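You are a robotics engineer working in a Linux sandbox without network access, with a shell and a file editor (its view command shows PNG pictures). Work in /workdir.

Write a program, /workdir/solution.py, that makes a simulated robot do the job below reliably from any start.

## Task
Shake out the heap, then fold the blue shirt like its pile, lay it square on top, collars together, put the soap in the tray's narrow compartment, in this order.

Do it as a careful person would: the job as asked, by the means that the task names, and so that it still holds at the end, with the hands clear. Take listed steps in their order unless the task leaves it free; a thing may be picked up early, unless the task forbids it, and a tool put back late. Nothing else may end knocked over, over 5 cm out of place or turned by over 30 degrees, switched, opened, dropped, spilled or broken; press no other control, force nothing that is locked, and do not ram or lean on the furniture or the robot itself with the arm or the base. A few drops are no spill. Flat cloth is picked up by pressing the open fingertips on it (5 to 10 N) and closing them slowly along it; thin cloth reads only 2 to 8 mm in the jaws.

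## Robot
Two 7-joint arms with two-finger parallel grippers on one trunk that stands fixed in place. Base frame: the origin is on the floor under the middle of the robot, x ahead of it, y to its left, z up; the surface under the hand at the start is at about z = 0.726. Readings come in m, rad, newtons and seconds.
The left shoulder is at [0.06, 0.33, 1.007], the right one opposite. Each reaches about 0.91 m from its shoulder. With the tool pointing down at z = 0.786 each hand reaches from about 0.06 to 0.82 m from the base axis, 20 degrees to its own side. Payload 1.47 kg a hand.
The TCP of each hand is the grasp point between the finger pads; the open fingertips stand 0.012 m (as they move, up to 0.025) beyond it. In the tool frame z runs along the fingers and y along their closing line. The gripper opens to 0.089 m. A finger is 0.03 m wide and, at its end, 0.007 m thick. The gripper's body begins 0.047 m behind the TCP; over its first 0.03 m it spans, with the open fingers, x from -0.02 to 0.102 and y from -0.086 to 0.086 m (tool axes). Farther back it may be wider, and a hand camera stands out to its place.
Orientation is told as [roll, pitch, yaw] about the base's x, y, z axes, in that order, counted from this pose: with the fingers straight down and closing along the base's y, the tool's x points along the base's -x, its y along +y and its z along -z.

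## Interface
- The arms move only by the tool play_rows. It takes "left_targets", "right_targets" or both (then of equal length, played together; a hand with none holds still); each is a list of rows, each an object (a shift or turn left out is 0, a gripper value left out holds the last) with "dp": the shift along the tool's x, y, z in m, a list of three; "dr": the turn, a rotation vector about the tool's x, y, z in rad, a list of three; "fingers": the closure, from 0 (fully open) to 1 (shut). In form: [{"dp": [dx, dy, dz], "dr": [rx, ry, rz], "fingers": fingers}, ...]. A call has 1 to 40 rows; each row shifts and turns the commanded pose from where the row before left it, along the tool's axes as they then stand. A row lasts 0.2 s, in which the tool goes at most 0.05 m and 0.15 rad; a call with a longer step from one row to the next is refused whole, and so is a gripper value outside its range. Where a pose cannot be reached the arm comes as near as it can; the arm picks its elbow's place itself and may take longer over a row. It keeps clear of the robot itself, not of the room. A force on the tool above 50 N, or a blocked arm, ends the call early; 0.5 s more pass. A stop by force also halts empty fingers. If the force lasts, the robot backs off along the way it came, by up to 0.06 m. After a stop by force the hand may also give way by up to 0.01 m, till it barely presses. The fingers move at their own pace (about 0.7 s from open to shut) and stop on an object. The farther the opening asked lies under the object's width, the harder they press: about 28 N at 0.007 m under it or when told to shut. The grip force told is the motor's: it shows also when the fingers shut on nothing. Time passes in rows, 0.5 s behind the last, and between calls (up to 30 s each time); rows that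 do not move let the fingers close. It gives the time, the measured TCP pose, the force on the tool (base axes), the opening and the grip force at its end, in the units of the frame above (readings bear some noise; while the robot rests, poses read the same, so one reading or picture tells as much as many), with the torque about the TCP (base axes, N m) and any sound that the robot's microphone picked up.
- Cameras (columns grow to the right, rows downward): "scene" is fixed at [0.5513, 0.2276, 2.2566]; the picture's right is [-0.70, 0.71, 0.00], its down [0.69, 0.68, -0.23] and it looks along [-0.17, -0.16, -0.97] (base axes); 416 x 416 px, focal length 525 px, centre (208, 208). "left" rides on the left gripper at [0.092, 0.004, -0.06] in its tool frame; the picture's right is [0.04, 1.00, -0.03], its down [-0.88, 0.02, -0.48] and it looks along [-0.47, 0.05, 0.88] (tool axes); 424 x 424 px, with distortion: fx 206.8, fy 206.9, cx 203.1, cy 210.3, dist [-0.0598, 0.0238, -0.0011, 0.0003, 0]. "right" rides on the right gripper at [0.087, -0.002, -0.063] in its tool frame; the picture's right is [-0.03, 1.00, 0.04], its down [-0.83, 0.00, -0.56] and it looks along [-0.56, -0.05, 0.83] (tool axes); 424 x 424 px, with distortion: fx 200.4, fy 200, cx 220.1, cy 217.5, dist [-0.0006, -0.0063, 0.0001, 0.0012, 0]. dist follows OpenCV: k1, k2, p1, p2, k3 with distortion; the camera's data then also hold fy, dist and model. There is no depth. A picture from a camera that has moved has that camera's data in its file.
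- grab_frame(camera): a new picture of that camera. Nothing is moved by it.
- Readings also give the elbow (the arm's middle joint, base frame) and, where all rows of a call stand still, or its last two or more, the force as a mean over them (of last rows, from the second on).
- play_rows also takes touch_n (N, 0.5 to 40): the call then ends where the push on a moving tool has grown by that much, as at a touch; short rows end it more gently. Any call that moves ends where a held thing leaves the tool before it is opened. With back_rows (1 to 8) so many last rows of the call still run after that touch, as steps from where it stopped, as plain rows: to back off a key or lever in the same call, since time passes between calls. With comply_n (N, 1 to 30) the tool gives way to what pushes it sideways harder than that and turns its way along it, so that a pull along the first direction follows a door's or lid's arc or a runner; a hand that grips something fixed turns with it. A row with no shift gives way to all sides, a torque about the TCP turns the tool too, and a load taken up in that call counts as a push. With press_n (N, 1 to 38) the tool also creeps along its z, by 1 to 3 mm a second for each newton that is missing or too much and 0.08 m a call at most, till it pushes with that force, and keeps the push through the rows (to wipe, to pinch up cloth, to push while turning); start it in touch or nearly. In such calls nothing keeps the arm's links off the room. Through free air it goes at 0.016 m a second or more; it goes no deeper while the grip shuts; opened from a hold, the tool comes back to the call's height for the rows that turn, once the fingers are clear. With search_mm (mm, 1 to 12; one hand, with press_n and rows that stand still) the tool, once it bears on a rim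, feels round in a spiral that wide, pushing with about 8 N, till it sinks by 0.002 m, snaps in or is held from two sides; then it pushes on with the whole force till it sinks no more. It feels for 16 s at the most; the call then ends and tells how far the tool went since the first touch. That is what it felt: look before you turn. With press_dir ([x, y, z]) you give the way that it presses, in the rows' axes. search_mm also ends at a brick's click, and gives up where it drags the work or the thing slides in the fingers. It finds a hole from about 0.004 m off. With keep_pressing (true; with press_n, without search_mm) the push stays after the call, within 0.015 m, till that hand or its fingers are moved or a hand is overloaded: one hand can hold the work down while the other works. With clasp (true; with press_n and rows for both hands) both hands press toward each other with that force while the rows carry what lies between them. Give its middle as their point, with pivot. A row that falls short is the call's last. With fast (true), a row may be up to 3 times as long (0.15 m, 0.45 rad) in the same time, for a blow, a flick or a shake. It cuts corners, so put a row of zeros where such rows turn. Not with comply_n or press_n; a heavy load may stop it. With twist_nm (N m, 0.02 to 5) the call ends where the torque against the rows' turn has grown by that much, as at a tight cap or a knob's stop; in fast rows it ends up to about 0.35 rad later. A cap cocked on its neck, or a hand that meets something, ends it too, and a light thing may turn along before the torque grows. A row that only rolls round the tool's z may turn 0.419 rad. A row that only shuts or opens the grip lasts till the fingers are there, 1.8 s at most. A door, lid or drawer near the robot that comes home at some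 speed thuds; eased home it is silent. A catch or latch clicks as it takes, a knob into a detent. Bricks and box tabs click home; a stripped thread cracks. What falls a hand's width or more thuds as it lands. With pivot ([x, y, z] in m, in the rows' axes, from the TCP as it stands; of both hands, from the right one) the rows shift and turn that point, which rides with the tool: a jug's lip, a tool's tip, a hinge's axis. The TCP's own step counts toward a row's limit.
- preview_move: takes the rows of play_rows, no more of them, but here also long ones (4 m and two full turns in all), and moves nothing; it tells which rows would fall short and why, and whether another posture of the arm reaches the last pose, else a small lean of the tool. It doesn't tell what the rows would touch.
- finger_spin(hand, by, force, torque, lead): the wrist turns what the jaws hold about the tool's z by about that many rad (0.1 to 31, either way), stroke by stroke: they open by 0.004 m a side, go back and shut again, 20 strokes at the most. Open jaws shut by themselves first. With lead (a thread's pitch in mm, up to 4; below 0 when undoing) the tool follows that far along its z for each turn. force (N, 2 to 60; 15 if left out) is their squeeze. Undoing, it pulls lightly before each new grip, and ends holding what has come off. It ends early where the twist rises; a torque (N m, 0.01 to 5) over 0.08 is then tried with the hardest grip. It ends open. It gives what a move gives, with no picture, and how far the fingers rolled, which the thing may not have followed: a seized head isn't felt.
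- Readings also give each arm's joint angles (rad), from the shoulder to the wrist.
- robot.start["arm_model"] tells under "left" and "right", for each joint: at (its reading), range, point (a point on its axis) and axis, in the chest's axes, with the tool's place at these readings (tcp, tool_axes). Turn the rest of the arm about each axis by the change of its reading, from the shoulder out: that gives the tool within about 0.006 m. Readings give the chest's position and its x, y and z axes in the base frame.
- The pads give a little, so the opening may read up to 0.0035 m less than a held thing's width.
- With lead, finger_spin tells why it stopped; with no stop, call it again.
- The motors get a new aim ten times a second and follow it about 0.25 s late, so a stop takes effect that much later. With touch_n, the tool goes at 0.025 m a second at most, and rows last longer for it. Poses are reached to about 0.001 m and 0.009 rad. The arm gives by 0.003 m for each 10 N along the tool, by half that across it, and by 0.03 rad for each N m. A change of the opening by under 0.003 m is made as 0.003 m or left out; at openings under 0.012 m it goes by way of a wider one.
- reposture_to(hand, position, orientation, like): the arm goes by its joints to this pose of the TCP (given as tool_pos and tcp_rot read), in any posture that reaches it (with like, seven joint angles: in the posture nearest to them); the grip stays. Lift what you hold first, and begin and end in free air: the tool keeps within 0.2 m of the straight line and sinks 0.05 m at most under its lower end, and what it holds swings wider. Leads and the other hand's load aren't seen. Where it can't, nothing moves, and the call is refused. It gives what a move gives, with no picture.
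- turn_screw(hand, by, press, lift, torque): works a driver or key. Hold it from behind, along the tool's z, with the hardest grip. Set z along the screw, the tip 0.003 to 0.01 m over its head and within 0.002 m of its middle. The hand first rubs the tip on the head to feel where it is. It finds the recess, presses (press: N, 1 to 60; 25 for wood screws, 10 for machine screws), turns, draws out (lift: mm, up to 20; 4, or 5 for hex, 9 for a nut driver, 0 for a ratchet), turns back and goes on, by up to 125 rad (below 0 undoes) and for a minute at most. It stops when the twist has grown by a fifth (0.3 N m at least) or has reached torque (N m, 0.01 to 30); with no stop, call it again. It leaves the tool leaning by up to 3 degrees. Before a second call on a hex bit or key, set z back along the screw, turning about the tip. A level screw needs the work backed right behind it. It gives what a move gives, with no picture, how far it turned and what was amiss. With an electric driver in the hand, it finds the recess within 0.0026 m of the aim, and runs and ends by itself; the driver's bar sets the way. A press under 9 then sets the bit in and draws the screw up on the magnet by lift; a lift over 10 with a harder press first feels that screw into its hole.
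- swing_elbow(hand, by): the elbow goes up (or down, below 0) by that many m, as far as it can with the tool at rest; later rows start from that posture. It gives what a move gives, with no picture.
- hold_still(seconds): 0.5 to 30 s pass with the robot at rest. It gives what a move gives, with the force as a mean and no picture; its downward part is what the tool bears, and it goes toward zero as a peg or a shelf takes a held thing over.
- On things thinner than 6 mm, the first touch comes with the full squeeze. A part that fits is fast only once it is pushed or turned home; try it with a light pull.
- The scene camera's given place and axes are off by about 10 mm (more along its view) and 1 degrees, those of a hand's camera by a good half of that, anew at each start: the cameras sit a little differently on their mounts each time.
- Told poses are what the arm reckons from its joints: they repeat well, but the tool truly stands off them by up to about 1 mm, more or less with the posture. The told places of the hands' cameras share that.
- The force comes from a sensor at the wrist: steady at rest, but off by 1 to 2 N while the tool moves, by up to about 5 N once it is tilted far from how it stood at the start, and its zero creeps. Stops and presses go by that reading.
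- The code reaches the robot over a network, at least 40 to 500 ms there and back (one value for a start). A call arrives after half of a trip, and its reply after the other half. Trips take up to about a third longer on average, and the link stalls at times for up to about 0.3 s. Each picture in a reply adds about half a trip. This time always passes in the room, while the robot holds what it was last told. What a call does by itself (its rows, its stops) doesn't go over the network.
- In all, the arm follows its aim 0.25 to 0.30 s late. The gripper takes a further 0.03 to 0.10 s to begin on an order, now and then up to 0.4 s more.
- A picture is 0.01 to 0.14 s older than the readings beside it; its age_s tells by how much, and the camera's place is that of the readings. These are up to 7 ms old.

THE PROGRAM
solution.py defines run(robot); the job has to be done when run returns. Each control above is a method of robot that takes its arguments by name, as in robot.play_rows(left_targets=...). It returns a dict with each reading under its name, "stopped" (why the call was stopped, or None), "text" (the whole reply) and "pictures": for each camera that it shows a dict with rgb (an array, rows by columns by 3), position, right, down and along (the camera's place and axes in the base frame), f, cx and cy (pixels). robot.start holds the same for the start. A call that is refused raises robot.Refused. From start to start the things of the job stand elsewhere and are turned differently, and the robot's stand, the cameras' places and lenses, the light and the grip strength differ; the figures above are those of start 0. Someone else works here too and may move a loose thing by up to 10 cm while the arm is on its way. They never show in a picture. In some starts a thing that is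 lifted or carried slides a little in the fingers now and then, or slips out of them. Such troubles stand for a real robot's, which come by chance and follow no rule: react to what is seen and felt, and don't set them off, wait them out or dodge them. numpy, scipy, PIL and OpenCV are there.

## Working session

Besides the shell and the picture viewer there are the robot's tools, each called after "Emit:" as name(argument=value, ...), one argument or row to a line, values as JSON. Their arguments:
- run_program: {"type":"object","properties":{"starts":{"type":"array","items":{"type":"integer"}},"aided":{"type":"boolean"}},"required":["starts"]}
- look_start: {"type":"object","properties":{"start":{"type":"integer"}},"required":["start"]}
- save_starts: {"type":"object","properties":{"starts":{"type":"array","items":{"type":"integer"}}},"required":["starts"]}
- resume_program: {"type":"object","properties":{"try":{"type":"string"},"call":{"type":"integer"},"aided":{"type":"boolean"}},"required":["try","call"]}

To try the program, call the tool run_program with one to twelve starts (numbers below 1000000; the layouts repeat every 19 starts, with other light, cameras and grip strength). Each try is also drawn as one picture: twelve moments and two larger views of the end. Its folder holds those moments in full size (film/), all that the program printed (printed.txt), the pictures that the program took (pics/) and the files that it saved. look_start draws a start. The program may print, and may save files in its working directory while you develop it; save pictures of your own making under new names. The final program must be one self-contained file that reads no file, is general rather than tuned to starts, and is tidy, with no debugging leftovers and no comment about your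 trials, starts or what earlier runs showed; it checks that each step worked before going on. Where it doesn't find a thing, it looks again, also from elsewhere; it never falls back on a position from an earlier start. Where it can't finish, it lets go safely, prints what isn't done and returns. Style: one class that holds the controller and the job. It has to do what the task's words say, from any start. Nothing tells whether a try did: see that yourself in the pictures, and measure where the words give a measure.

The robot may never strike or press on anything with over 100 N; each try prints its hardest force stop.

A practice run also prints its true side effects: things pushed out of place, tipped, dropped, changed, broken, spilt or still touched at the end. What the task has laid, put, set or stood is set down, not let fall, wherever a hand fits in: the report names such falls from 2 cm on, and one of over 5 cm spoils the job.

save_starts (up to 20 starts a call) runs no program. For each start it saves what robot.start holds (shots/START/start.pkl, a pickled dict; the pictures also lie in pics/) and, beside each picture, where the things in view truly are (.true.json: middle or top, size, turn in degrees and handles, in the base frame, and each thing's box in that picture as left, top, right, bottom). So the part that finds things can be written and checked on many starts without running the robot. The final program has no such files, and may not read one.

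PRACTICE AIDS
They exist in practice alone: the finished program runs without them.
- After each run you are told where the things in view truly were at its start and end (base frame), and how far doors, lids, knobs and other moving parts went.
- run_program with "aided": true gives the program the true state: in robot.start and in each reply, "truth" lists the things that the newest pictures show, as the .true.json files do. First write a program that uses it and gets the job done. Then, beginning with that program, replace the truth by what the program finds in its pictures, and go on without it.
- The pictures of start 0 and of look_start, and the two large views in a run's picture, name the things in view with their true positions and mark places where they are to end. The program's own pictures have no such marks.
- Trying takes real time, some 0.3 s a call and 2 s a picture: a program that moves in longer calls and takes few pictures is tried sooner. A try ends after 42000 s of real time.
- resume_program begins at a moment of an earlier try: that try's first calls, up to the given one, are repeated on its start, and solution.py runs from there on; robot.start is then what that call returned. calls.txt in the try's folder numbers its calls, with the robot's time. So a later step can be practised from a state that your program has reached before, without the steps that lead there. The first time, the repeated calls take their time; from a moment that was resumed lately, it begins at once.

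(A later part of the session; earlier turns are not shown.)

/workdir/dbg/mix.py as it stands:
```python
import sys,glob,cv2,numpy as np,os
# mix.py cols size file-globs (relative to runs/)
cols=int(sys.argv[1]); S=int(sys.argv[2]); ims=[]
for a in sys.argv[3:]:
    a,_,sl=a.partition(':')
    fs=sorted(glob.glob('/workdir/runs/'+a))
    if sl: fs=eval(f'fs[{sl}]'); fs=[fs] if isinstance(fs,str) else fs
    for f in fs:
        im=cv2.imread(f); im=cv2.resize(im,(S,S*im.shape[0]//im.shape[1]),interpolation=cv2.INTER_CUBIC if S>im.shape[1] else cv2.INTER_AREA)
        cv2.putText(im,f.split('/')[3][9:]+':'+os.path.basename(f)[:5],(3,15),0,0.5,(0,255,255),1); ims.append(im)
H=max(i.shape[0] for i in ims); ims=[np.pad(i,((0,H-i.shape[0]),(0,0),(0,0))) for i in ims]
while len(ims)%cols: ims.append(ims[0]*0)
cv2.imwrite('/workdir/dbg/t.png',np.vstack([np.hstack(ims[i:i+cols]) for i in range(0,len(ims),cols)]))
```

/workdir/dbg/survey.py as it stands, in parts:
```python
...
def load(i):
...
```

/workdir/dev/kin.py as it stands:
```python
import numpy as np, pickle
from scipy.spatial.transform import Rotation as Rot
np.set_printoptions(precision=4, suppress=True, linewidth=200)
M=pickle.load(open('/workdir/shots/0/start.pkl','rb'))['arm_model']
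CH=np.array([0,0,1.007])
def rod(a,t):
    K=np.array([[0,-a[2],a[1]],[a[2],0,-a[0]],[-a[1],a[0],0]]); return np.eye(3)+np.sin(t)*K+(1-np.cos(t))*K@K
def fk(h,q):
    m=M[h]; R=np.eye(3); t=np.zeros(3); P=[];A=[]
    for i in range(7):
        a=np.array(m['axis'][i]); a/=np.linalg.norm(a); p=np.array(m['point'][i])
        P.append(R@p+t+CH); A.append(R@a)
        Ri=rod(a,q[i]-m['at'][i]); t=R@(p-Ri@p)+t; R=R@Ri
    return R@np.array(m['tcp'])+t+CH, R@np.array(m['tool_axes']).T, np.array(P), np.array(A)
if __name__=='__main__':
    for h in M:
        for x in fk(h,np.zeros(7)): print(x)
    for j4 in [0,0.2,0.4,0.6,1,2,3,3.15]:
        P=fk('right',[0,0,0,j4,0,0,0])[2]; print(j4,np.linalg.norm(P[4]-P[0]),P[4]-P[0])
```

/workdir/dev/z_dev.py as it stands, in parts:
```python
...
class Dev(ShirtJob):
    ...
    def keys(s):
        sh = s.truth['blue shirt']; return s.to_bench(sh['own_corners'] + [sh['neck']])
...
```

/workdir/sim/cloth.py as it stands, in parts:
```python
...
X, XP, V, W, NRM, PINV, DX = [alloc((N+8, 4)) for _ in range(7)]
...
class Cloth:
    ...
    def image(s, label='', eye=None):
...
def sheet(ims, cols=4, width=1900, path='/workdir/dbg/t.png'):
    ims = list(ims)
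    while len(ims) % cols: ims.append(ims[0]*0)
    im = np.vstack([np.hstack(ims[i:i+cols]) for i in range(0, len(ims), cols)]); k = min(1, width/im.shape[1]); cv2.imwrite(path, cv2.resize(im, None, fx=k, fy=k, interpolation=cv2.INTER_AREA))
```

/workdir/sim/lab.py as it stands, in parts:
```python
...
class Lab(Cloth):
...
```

```bash
cd /workdir; cat runs/020*/log.txt | cut -c1-230; ls runs/020*; cat dev/fitik.py | head -40; python3 dbg/mix.py 4 480 '020*/v*.png'
```

```text
[1] repo 2s t=71.0  r:[ 0.1   -0.301  0.419] w=62.3 F=[-0.4  0.3 -0.2]
[2] repo 1s t=73.7  l:[0.15 0.2  0.4 ] w=61.6 F=[0.8 0.1 0.1]
[3] play 3s t=77.5  row 13 (left hand): the held thing left the tool; the commanded pose is now the l:[0.044 0.474 0.039] w=39.9 F=[-0.2 -0.4 -0.1]
[4] repo 2s t=80.1  l:[0.251 0.305 0.15 ] w=39.9 F=[2.  0.1 1.2]
[5] play 6s t=82.7  l:[0.299 0.312 0.056] w=6.1 F=[1.5 0.8 2.9]
[6] play 16s t=86.0  l:[0.6   0.308 0.057] w=6.8 F=[1.4 1.1 2.2]
[7] play 2s t=88.4  l:[0.4   0.303 0.2  ] w=30.0 F=[-0.1 -0.3  0. ]
[8] play 7s t=91.3  l:[ 0.081 -0.076  0.004] w=39.9 F=[-1.1  0.6  3.8] r:[ 0.421 -0.074  0.002] w=40.3 F=[-0.3  0.2  2.2]
[9] play 13s t=92.5  l:[ 0.082 -0.076  0.004] w=40.3 F=[-1.4  0.6  6. ] r:[ 0.421 -0.074  0.001] w=40.3 F=[-2.   0.5  6.3]
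[10] play 75s t=98.9  l:[ 0.083 -0.077  0.005] w=4.9 F=[-0.6  0.1  6. ] r:[ 0.422 -0.073  0.002] w=4.6 F=[-0.3  0.8  5.4]
[11] play 38s t=102.8  l:[0.252 0.355 0.625] w=4.2 F=[1.6 0.  0. ] r:[ 0.253 -0.174  0.626] w=4.2 F=[-0.7  1.2 -0.5]
[12] play 17s t=104.8  l:[0.25  0.368 0.631] w=4.2 F=[ 1.5 -0.7  0. ] r:[ 0.249 -0.188  0.632] w=4.2 F=[-0.4  1.4 -1.1]
[13] play 15s t=106.6  l:[0.25  0.379 0.63 ] w=2.7 F=[ 1.4 -1.5 -0.1] r:[ 0.25 -0.2   0.63] w=4.2 F=[-0.6  2.7 -0.7]
[14] play 50s t=111.6  l:[0.002 0.38  0.026] w=2.7 F=[-1.8 -4.  17.2] r:[ 0.    -0.202  0.016] w=4.2 F=[0.1 0.8 1.3]
[15] play 36s t=116.5  l:[0.128 0.165 0.467] w=88.5 F=[0.8 0.4 0. ] r:[ 0.101 -0.398  0.419] w=45.2 F=[-0.6  0.6 -0.1]
[16] repo 2s t=119.5  l:[0.128 0.164 0.468] w=88.5 F=[1.1 0.5 0.3]
[17] pic left [43, -17, 0] [3, -19, 2] [11, 26, 1] [44, 34, 1] [10, 43, 4] 0.78
[0.348 0.37 ] [ 0.399 -0.144]
[18] play 7s t=123.2  l:[0.349 0.373 0.002] w=39.9 F=[-0.4  0.3  1.9] r:[ 0.4   -0.145  0.002] w=40.3 F=[-0.6  0.3  4.9]
[19] play 11s t=124.4  l:[0.349 0.373 0.002] w=40.3 F=[-1.3  0.3  4.6] r:[ 0.401 -0.145  0.002] w=40.7 F=[-3.1 -0.   9. ]
[20] play 64s t=130.8  l:[0.35  0.371 0.002] w=3.4 F=[-1.1 -0.6  6.2] r:[ 0.402 -0.146  0.003] w=5.3 F=[-0.5 -0.2  7.7]
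[21] play 34s t=134.5  l:[0.249 0.324 0.666] w=3.4 F=[ 1.7 -0.2 -0.1] r:[ 0.253 -0.188  0.667] w=4.6 F=[-0.4  1.  -0.9]
[22] play 11s t=135.7  l:[0.25  0.338 0.67 ] w=3.4 F=[ 1.8 -0.1  0. ] r:[ 0.25  -0.198  0.67 ] w=4.6 F=[-0.6  0.8 -0.6]
[23] play 9s t=136.9  l:[0.25  0.35  0.669] w=3.4 F=[ 1.9 -1.1  0.3] r:[ 0.25  -0.209  0.671] w=4.6 F=[-0.5  2.3 -0.5]
[24] play 41s t=142.0  l:[-0.002  0.352  0.017] w=3.4 F=[ 0.3 -1.5 -0.2] r:[-0.003 -0.214  0.016] w=4.2 F=[0.4 1.7 0.1]
[25] play 20s t=146.2  l:[0.124 0.161 0.479] w=88.9 F=[0.9 0.8 0.1] r:[ 0.102 -0.397  0.419] w=44.5 F=[-0.4  0.2 -0.1]
[26] repo 1s t=148.1  l:[0.124 0.161 0.479] w=88.9 F=[1.2 0.5 0.2]
[27] pic left [0, -21, 2] [46, -21, 1] [52, 32, 1] [5, 31, 2] [21, 43, 0] 0.87
[28] play 8s t=152.0  l:[0.432 0.103 0.006] w=46.0 F=[0.2 1.  6.4] r:[0.014 0.095 0.001] w=44.5 F=[-1.5 -0.6  5.9]
[29] play 66s t=158.4  l:[0.432 0.102 0.006] w=2.7 F=[1.1 0.5 5.5] r:[0.015 0.096 0.003] w=4.2 F=[-0.7 -0.2  7.7]
[30] play 32s t=162.0  l:[0.04  0.493 0.397] w=2.7 F=[-0.4 -4.9 -0.9] r:[0.039 0.067 0.397] w=4.6 F=[-0.5  4.3 -0.6]
[31] play 33s t=165.6  l:[0.41  0.497 0.018] w=2.7 F=[-0.3 -4.8  0. ] r:[0.408 0.065 0.014] w=4.6 F=[-1.3  4.8  0.5]
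[32] play 27s t=170.7  l:[0.122 0.25  0.474] w=88.9 F=[0.9 0.6 0. ] r:[ 0.097 -0.401  0.42 ] w=44.5 F=[-0.4  0.1  0. ]
[33] pic left [14, 4, 0] [15, 44, 1] [20, 52, 0] [19, 7, 3] [7, 24, 0] 0.48
[34] play 2s t=175.0  r:[ 0.035 -0.428 -0.003] w=88.9 F=[ 2.3 -1.   0.9]
[35] play 7s t=178.7  r:[ 0.158 -0.532 -0.004] w=89.3 F=[-2.5 -0.8  5.2]
[36] play 2s t=181.6  r:[ 0.164 -0.528  0.147] w=88.9 F=[-0.1  0.2  0.2]
[37] repo 5s t=185.6  r:[ 0.164 -0.528  0.147] w=88.9 F=[-0.3  0.2  0.2]
[38] pic scene [14, 4, 0] [15, 44, 1] [20, 52, 0] [19, 7, 3] [7, 24, 0] 0.48
[39] pic left [14, 4, 0] [15, 44, 1] [20, 52, 0] [19, 7, 3] [7, 24, 0] 0.48
[ 0.173 -0.239] -5.0
0.12999999999999945 0.44999999999999973 0.13929262998836928
[40] play 8s t=190.2  l:[0.167 0.106 0.002] w=60.0 F=[-1.   0.4  2.9] r:[0.426 0.108 0.005] w=60.4 F=[-0.1 -0.   4. ]
[41] play 12s t=191.4  l:[0.167 0.105 0.001] w=60.4 F=[-2.5  0.5  6. ] r:[0.426 0.107 0.004] w=61.2 F=[-0.8 -1.5  6.1]
[42] play 38s t=194.4  l:[0.171 0.103 0.005] w=8.0 F=[-0.8  0.5 11.1] r:[0.427 0.109 0.006] w=6.8 F=[0.2 0.4 7.5]
[43] play 20s t=196.1  l:[0.161 0.109 0.144] w=7.6 F=[ 2.3  0.2 -1.3] r:[0.428 0.107 0.14 ] w=6.5 F=[-2.6  0.1 -1.6]
[44] pic scene [14, 13, 8] [15, 39, 2] [21, 51, 0] [19, 10, 14] [8, 17, 3] 0.38
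[45] pic left [14, 12, 7] [15, 39, 2] [21, 51, 0] [19, 10, 14] [8, 17, 3] 0.38
[46] pic right [14, 11, 7] [15, 39, 2] [21, 51, 0] [19, 10, 14] [8, 17, 3] 0.38
[47] play 45s t=201.9  l:[ 0.071 -0.128  0.575] w=7.2 F=[ 1.6 -2.9  0.3] r:[ 0.072 -0.395  0.574] w=6.5 F=[-0.1  4.3 -0.8]
[48] play 64s t=207.0  l:[ 0.067 -0.127  0.074] w=7.2 F=[ 0.6 -1.8  0.4] r:[ 0.063 -0.396  0.073] w=6.5 F=[0.  2.6 0.2]
[49] pic scene [13, -11, 6] [18, -11, 5] [9, -20, 5] [5, -15, 7] [21, -5, 5] 0.27
[50] play 30s t=211.9  l:[ 0.121 -0.052  0.479] w=88.9 F=[ 1.1  0.9 -0.1] r:[ 0.1   -0.4    0.421] w=45.2 F=[-0.6  0.5 -0.1]
[51] pic left [13, -11, 6] [18, -11, 5] [9, -20, 5] [4, -15, 7] [21, -5, 5] 0.27
[52] pic scene [13, -11, 6] [18, -11, 5] [9, -20, 5] [4, -15, 7] [21, -5, 5] 0.27
calls.txt
film
film.png
hist.pkl
log.txt
pics
printed.txt
solution.py
v017.png
v027.png
v033.png
v038.png
v039.png
v044.png
v049.png
v051.png
v052.png
from kin import *
import glob,sys
np.set_printoptions(precision=2)
def jac(h,q):
    p,R,P,A=fk(h,q); return p,R,np.vstack([np.cross(A,p-P).T,A.T])
def ik(h,q,pt,Rt,lam=0.02,W=np.ones(7),it=12):
    q=q.copy(); rg=np.array(M[h]['range'])
    for i in range(it):
        p,R,J=jac(h,q); e=np.r_[pt-p,0.3*Rot.from_matrix(Rt@R.T).as_rotvec()]; J[3:]*=0.3
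        if np.linalg.norm(e)<2e-4: break
        q=np.clip(q+W*(J.T@np.linalg.solve((J*W)@J.T+lam**2*np.eye(6),e)),rg[:,0],rg[:,1])
    return q
if __name__=='__main__':
  for f in sorted(glob.glob('../runs/004*/hist.pkl'))[1:]:
    prev=None
    for i,(n,a,r) in enumerate(pickle.load(open(f,'rb'))):
        if 't' not in r: continue
        if n=='play_rows' and 'press_n' not in a and not r['stopped'] and 'reach' not in r['text']:
            D=[]
            for h in M:
                if h+'_targets' not in a: continue
                q=np.array(prev[h+'_joint angles']); p,R,_,_=fk(h,q); d=[]
                for row in a[h+'_targets']:
                    q0=q
                    for u in (.25,.5,.75,1):
                        q=ik(h,q,p+R@row['dp']*u,R@Rot.from_rotvec(np.array(row['dr'])*u).as_matrix())
                    p=p+R@row['dp']; R=R@Rot.from_rotvec(row['dr']).as_matrix(); d.append(abs(q-q0).max())
                D.append(d)
                if len(d)>2: print(i+1,h[0],q-r[h+'_joint angles'],'elb',fk(h,q)[2][3]-r[h+'_elbow'])
            d=np.max(D,0)
            if len(d)>2: print('    T %.1f rows %.1f'%(r['t']-prev['t'],.2*len(d)),[round(float(np.maximum(.2,d/s).sum()),1) for s in (1,1.5,2,3)])
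        prev=r
```

View /workdir/dbg/t.png

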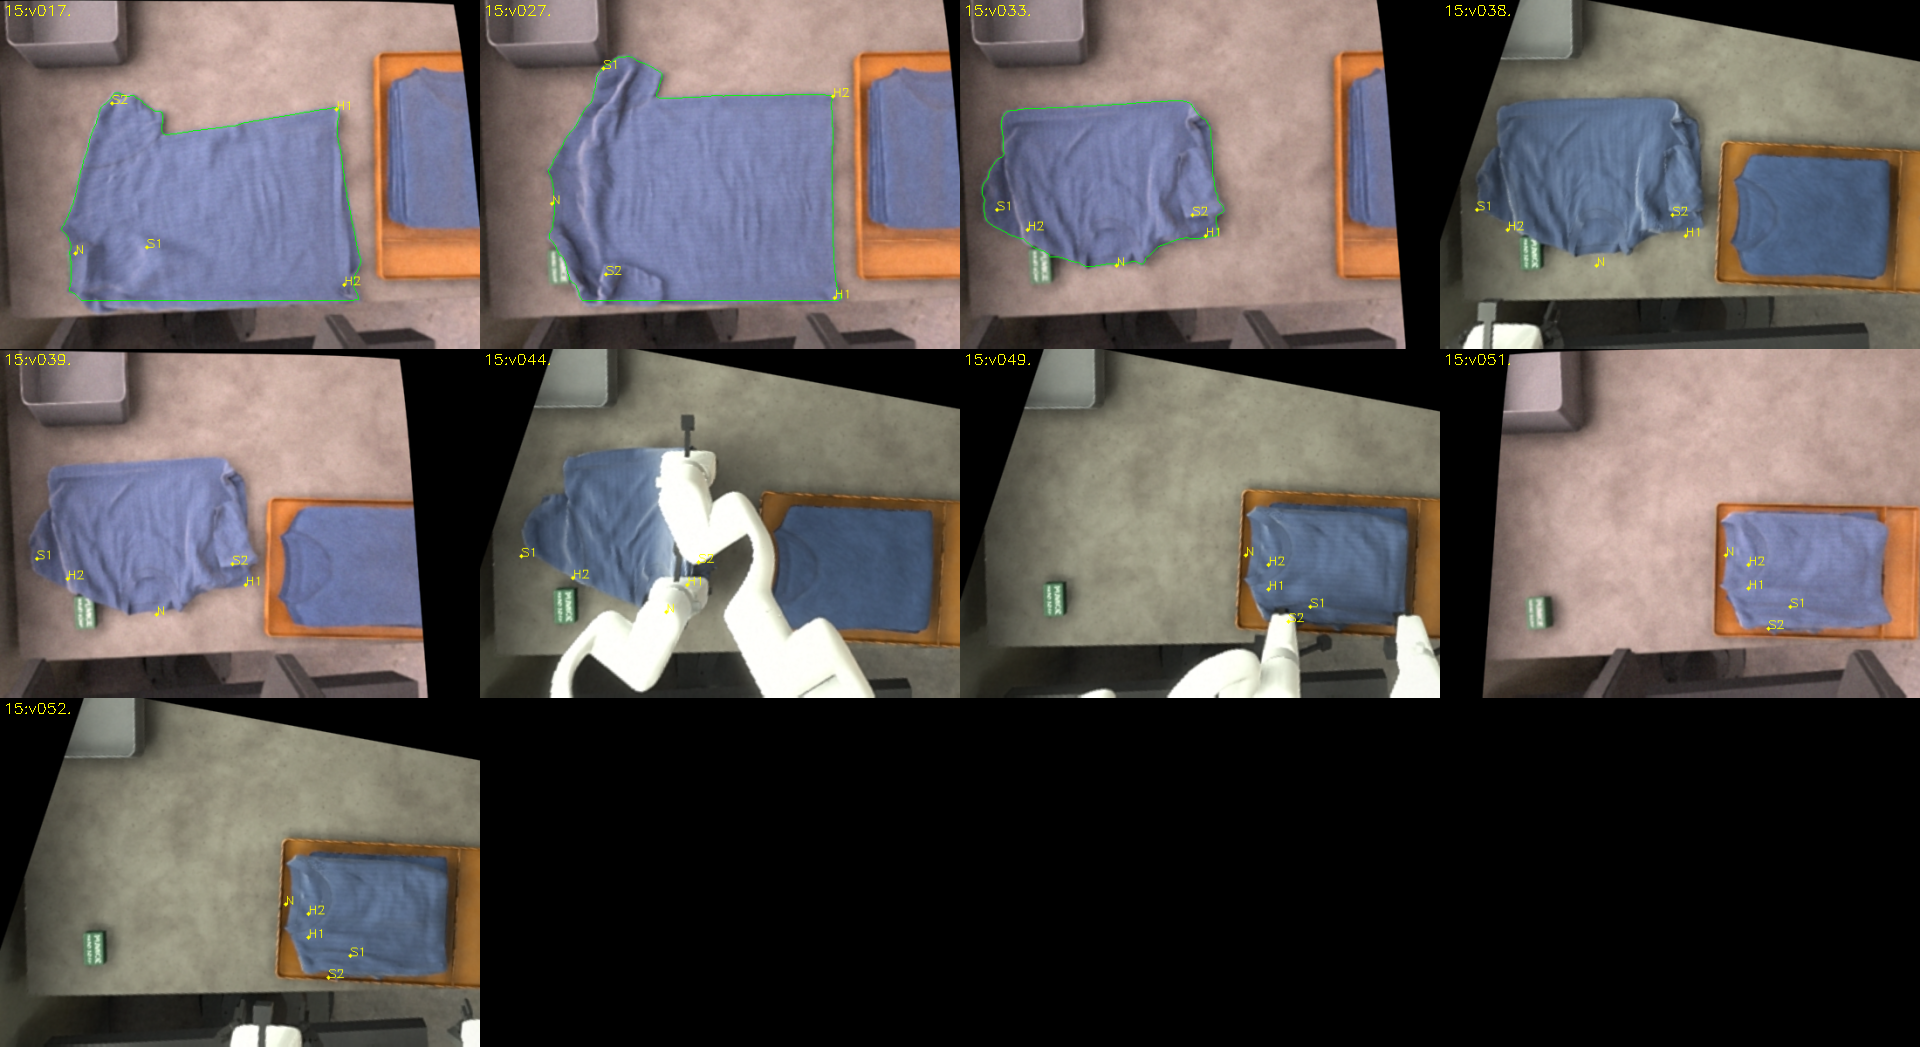

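```bash
cd /workdir; python3 - <<'E'
import pickle,glob
h=pickle.load(open(glob.glob('runs/020*/hist.pkl')[0],'rb'))
for t in h[-1][2]['truth']: print(t)
print(h[26][2]['truth'])
print({k:v for k,v in h[-2][2]['pictures']['left'].items() if k!='rgb'})
print(h[-3][2]['text'])
print(h[-2][2].keys())
E
cd sim; cat > v1.py <<'E'
from lab import *
import sys
c=Lab(); ims=[]
for s in range(int(sys.argv[1]),int(sys.argv[1])+7):
    for x,g,sp,cr in pickle.load(open(f'data/{s}.pkl','rb')):
        X[:]=x; ims.append(c.image(f'{s} {sp and round(sp,2)}'))
sheet(ims,5)
E
python3 v1.py 0
```

```text
{'name': 'blue shirt', 'centre': [0.43, -0.339, 0.782], 'corners': [[0.316, -0.501, 0.805], [0.531, -0.517, 0.792], [0.573, -0.153, 0.771], [0.333, -0.179, 0.798]], 'top_z': 0.821, 'own_corners': [[0.415, -0.207, 0.78], [0.468, -0.209, 0.77], [0.367, -0.3, 0.769], [0.32, -0.245, 0.789]], 'lies_open': 0.27, 'neck': [0.494, -0.159, 0.769]}
{'name': 'soap', 'centre': [0.394, 0.319, 0.738], 'size': [0.078, 0.047, 0.028], 'yaw': 179.0, 'tilt': 0, 'foot_top_z': [0.724, 0.752]}
{'name': "tray's narrow compartment", 'top': [0.417, -0.589, 0.728], 'size': [0.323, 0.081], 'yaw': -6.0}
{'name': 'folded blue shirt', 'centre': [0.447, -0.341, 0.758], 'size': [0.286, 0.372, 0.02], 'yaw': -5.0, 'tilt': 0, 'foot_top_z': [0.748, 0.768]}
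[{'name': 'blue shirt', 'centre': [0.524, 0.039, 0.729], 'corners': [[0.266, -0.306, 0.737], [0.734, -0.33, 0.73], [0.835, 0.189, 0.729], [0.316, 0.281, 0.741]], 'top_z': 0.765, 'own_corners': [[0.273, -0.302, 0.748], [0.734, -0.33, 0.73], [0.835, 0.189, 0.729], [0.364, 0.216, 0.747]], 'lies_open': 0.87, 'neck': [0.534, 0.328, 0.726]}, {'name': 'soap', 'centre': [0.394, 0.319, 0.738], 'size': [0.078, 0.047, 0.028], 'yaw': 179.0, 'tilt': 0, 'foot_top_z': [0.724, 0.752]}, {'name': "tray's narrow compartment", 'top': [0.341, -0.521, 0.728], 'size': [0.323, 0.081], 'yaw': -94.0}]
{'position': array([ 0.4461, -0.1461,  1.3139]), 'right': array([-0.0913, -0.995 ,  0.0415]), 'down': array([-0.9945,  0.0932,  0.0461]), 'along': array([-0.0497, -0.037 , -0.9981]), 'f': 198.6, 'cx': 207.3, 'cy': 208.5, 'fy': 198.6, 'dist': array([-0.0517,  0.017 , -0.0008, -0.0006,  0.    ]), 'model': 'radial', 'age_s': 0.088}
t: 211.9
left_tool_pos: [0.3975, -0.1486, 1.2254]
left_tcp_rot: [0.044, 0.478, 3.086]
left_wrist_force: [1.2, 0.8, -0.1]
left_torque: [-0.13, 0.13, -0.07]
left_gripper_width: 0.0889
left_finger_force: 0.1
left_joint angles: [0.726, 0.265, 0.513, 1.122, -0.543, 1.534, 1.093]
left_elbow: [0.133, 0.23, 1.2781]
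right_tool_pos: [0.3563, -0.4957, 1.1686]
right_tcp_rot: [0.002, 0.297, 3.075]
right_wrist_force: [-0.6, 0.5, -0.1]
right_torque: [-0.04, -0.09, -0.01]
right_gripper_width: 0.0452
right_finger_force: 0.1
right_joint angles: [0.456, -0.864, -0.564, 2.082, -0.44, 1.518, 0.021]
right_elbow: [-0.102, -0.44, 1.231]
left joints allow a turn about the tool's z of: [4.189, -1.92]
right joints allow a turn about the tool's z of: [4.189, -3.84]
chest position: [-0.0001, -0.0, 1.007]
chest axes: [[1.0, 0.0, 0.0], [0.0, 1.0, 0.0], [0.0, 0.0, 1.0]]
hardest press of base, trunk or arm so far: 62 N
stops so far: 1
dict_keys(['stopped', 'text', 'taken', 'truth', 'pictures'])
```

View /workdir/dbg/t.png

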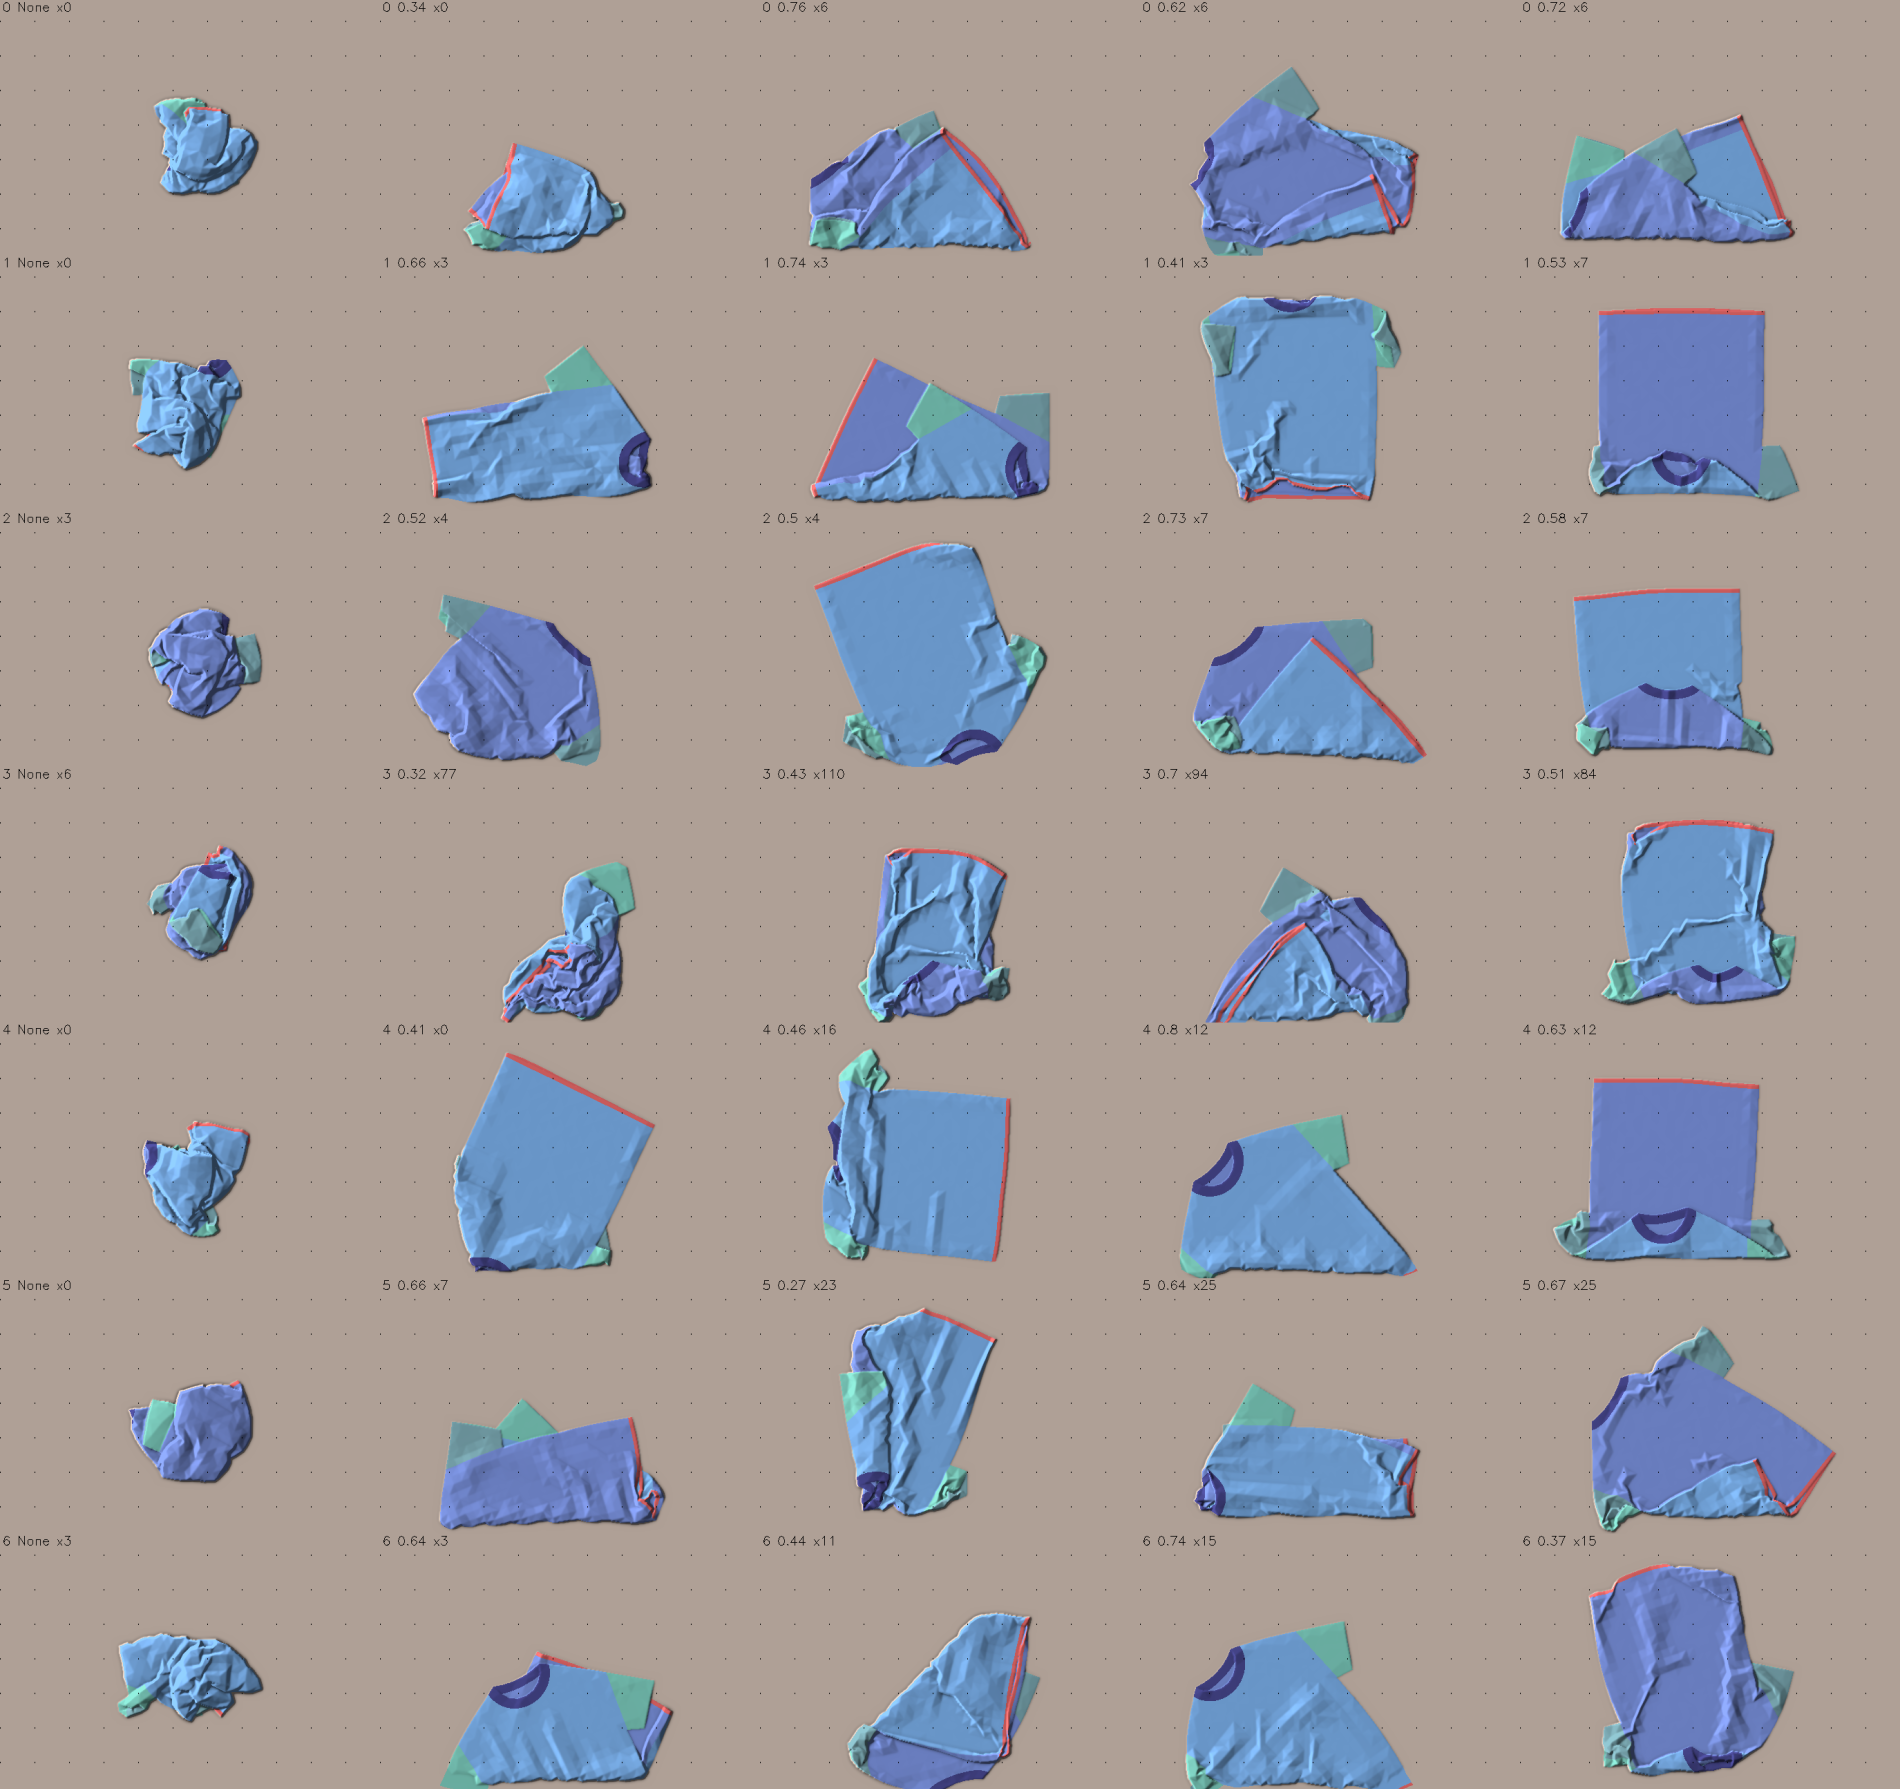

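```bash
cd /workdir; python3 - <<'E'
import pickle,glob,re
for f in sorted(glob.glob('runs/0*/hist.pkl')):
    h=pickle.load(open(f,'rb')); last=None; out=[]
    for i,e in enumerate(h):
        m=re.search(r'hardest press.*?(\d+) N',e[2].get('text',''))
        if m and m.group(1)!=last: last=m.group(1); out.append((i+1,last,e[2].get('stopped')))
    if out: print(f,out)
E
cat runs/020*/printed.txt | tail; grep -n "" runs/004_start15/log.txt | cut -c1-200 | head -34
```

```text
runs/004_start15/hist.pkl [(7, '62', 'stopped in row 11 (left hand): the arm was blocked (forearm on something outside); the commanded pose is now the measured one')]
runs/007_start15/hist.pkl [(1, '62', None)]
runs/008_start15/hist.pkl [(1, '62', None)]
runs/009_start15/hist.pkl [(1, '62', None)]
runs/010_start15/hist.pkl [(1, '62', None)]
runs/011_start15/hist.pkl [(1, '62', None)]
runs/014_start15/hist.pkl [(1, '62', None)]
runs/015_start15/hist.pkl [(1, '62', None)]
runs/016_start15/hist.pkl [(2, '62', None)]
runs/017_start15/hist.pkl [(1, '62', None)]
runs/019_start15/hist.pkl [(1, '62', None)]
runs/020_start15/hist.pkl [(1, '62', None)]
1:[1] repo real 2 t=3.8  l:[0.45 0.2  1.2 ] w=0.0889 F=[1.5, 0.5, 0.6]
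2:[2] repo real 2 t=7.6  r:[ 0.45 -0.3   1.2 ] w=0.0889 F=[-0.4, 0.5, 0.0]
3:[3] pic left ([[0.41, -0.032, 0.726], [0.532, -0.028, 0.725], [0.48, -0.176, 0.73], [0.438, 0.034, 0.725]], [0.613, -0.063, 0.728], 0.13)
4:[4] pic right ([[0.41, -0.032, 0.726], [0.532, -0.028, 0.725], [0.48, -0.176, 0.73], [0.438, 0.034, 0.725]], [0.613, -0.063, 0.728], 0.13)
5:[5] play real 5 t=11.8  l:[0.3   0.403 1.149] w=0.0889 F=[0.2, -0.3, 0.0] r:[ 0.482 -0.161  0.754] w=0.0528 F=[0.2, -0.1, 0.1]
6:[6] play real 34 t=15.4  r:[ 0.483 -0.161  0.753] w=0.0034 F=[-0.6, 0.0, 6.1]
7:[7] play real 40 t=19.4 stopped in row 11 (left hand): the arm was blocked (forearm on something outside); the commanded pose is now the measured one l:[0.431 0.374 1.07 ] w=0.0889 F=[0.6, -3.7, 0.7
8:[8] pic left ([[0.429, 0.011, 0.769], [0.548, -0.06, 1.006], [0.488, -0.047, 1.578], [0.58, -0.092, 0.874]], [0.437, -0.051, 1.214], 0.07)
9:[9] play real 57 t=26.9  r:[ 0.468 -0.017  1.719] w=0.003 F=[-0.6, 0.4, -1.2]
10:[10] pic left ([[0.426, 0.059, 0.95], [0.529, -0.041, 1.185], [0.472, -0.027, 1.745], [0.547, -0.073, 1.052]], [0.421, -0.003, 1.394], 0.07)
11:[11] play real 15 t=29.2  r:[ 0.467 -0.018  1.719] w=0.003 F=[-0.6, 0.1, -1.5]
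12:[12] pic left ([[0.44, 0.066, 0.948], [0.524, -0.053, 1.183], [0.464, -0.018, 1.746], [0.529, -0.089, 1.053]], [0.425, 0.004, 1.397], 0.07)
13:[13] play real 52 t=35.8  l:[0.4   0.344 1.15 ] w=0.0889 F=[2.2, 0.7, 1.3] r:[ 0.346 -0.314  0.98 ] w=0.003 F=[-0.3, 0.5, -0.4]
14:[14] play real 21 t=38.2  l:[0.498 0.135 1.051] w=0.0889 F=[1.7, 0.1, 0.4]
15:[15] pic left ([[0.472, 0.026, 0.726], [0.584, -0.017, 0.751], [0.364, -0.298, 0.967], [0.64, 0.007, 0.725]], [0.443, -0.175, 0.726], 0.23)
16:[16] pic scene ([[0.472, 0.026, 0.726], [0.584, -0.017, 0.751], [0.364, -0.298, 0.967], [0.64, 0.007, 0.725]], [0.443, -0.175, 0.726], 0.23)
17:[17] play real 31 t=42.6  l:[ 0.629 -0.002  0.754] w=0.0528 F=[-0.1, 0.0, 0.3]
18:[18] play real 43 t=45.9  l:[ 0.631 -0.003  0.753] w=0.0072 F=[0.5, 0.1, 6.0]
19:[19] play real 35 t=48.7  l:[0.604 0.281 1.497] w=0.0068 F=[3.3, -2.1, 1.3] r:[ 0.602 -0.315  1.5  ] w=0.003 F=[0.4, 2.3, -0.8]
20:[20] pic scene ([[0.644, 0.254, 1.018], [0.582, -0.183, 1.002], [0.611, -0.291, 1.493], [0.62, 0.293, 1.487]], [0.678, 0.0, 1.349], 0.15)
21:[21] play real 15 t=50.6  l:[0.601 0.31  1.498] w=0.0065 F=[3.0, -7.6, 0.7] r:[ 0.6   -0.34   1.499] w=0.003 F=[-0.4, 9.2, -0.5]
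22:[22] pic left ([[0.622, 0.251, 1.034], [0.614, -0.183, 1.025], [0.609, -0.318, 1.492], [0.616, 0.321, 1.49]], [0.667, 0.0, 1.372], 0.14)
23:[23] pic right ([[0.625, 0.25, 1.034], [0.612, -0.182, 1.025], [0.609, -0.318, 1.492], [0.616, 0.321, 1.49]], [0.662, -0.001, 1.37], 0.14)
24:[24] play real 39 t=55.5  l:[0.6   0.316 1.502] w=0.0061 F=[2.7, -5.8, 1.6] r:[ 0.6  -0.35  1.5 ] w=0.003 F=[-0.4, 6.2, -0.3]
25:[25] pic left ([[0.619, 0.25, 1.045], [0.627, -0.192, 1.021], [0.61, -0.327, 1.493], [0.616, 0.328, 1.493]], [0.65, -0.006, 1.373], 0.13)
26:[26] play real 41 t=60.0  l:[0.299 0.313 0.8  ] w=0.0053 F=[0.1, -4.5, -0.3] r:[ 0.299 -0.348  0.801] w=0.0027 F=[0.2, 4.4, -0.1]
27:[27] pic scene ([[0.699, 0.129, 0.737], [0.724, -0.217, 0.736], [0.299, -0.325, 0.788], [0.3, 0.325, 0.78]], [0.409, -0.007, 0.73], 0.61)
28:[28] play real 22 t=65.0  l:[0.501 0.232 1.297] w=0.0616 F=[1.6, 0.3, 0.6] r:[ 0.503 -0.266  1.297] w=0.0623 F=[-0.1, -0.2, -0.2]
29:[29] pic left ([[0.686, 0.131, 0.733], [0.725, -0.218, 0.735], [0.268, -0.336, 0.749], [0.297, 0.243, 0.739]], [0.417, -0.037, 0.73], 0.64)
30:[30] pic right ([[0.686, 0.131, 0.733], [0.725, -0.218, 0.735], [0.268, -0.336, 0.749], [0.297, 0.243, 0.739]], [0.417, -0.037, 0.73], 0.64)
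31:[31] pic scene ([[0.686, 0.131, 0.733], [0.725, -0.218, 0.735], [0.268, -0.336, 0.749], [0.297, 0.243, 0.739]], [0.417, -0.037, 0.73], 0.64)
```

```bash
cd /workdir; tail -12 runs/012_start0/solution.py; python3 dbg/survey.py 3; python3 - <<'E'
import sys; sys.path.insert(0,'dbg')
from survey import *
rows=[]
for i in (0,3,4,9,14):
    st,pics,truth=load(i); rows.append(np.hstack([cv2.resize(p['rgb'][...,::-1],(318,318),interpolation=cv2.INTER_AREA) for c,p in pics[2:]]))
cv2.imwrite('dbg/t.png',np.vstack(rows))
E
```

```text
    c = Dev(robot)
    try: experiment(c)
    except Exception: c.log(traceback.format_exc())
    pickle.dump(c.hist, open('hist.pkl', 'wb'))
def experiment(c):
    V = {'left': [(0.08, 0.20, 0.55, 0.0, .5), (0.16, 0.10, 0.40, -0.9, .3), (0.08, 0.24, 0.36, 0.3, .75)],
         'right': [(0.10, -0.38, 0.55, 0.0, .5), (0.17, -0.42, 0.38, -0.9, .3), (0.12, -0.22, 0.42, 0.7, .7)]}
    for i in range(3):
        if i == 0:
            for h in HANDS: v = V[h][0]; c.reposture(h, v[:3], v[3], v[4]*unit(v[3]))
        else: c.move({h: dict(at=V[h][i][:3], yaw=V[h][i][3], lean=V[h][i][4]*unit(V[h][i][3])) for h in HANDS})
        for h in HANDS: c.picture(h)
{'name': 'blue shirt', 'centre': [0.514, 0.001, 0.783], 'corners': [[0.413, 0.07, 0.756], [0.493, -0.141, 0.747], [0.622, -0.061, 0.75], [0.546, 0.107, 0.749]], 'top_z': 0.923, 'own_corners': [[0.455, -0.043, 0.741], [0.506, -0.009, 0.741], [0.473, -0.126, 0.752], [0.444, 0.075, 0.741]], 'lies_open': 0.12, 'neck': [0.627, -0.021, 0.744]}
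{'name': 'soap', 'centre': [0.395, 0.294, 0.752], 'size': [0.079, 0.047, 0.025], 'yaw': 25.0, 'tilt': 0, 'foot_top_z': [0.74, 0.765]}
{'name': "tray's narrow compartment", 'top': [0.394, -0.463, 0.744], 'size': [0.289, 0.073], 'yaw': -94.0}
{'name': 'folded blue shirt', 'centre': [0.617, -0.48, 0.773], 'size': [0.286, 0.372, 0.02], 'yaw': -92.0, 'tilt': 0, 'foot_top_z': [0.763, 0.783]}
{'name': 'orange van tray', 'centre': [0.583, -0.474, 0.748], 'size': [0.298, 0.457, 0.017], 'yaw': -94.0, 'tilt': 0, 'foot_top_z': [0.74, 0.757]}
{'position': array([0.3796, 0.1953, 1.3667]), 'right': array([ 0.0498, -0.9981, -0.0364]), 'down': array([-0.9942, -0.053 ,  0.0938]), 'along': array([-0.0956,  0.0315, -0.9949]), 'f': 196.3, 'cx': 199.6, 'cy': 220.1, 'fy': 196.9, 'dist': array([-0.0233,  0.0152, -0.0008,  0.0004,  0.    ]), 'model': 'radial', 'age_s': 0.044}
```

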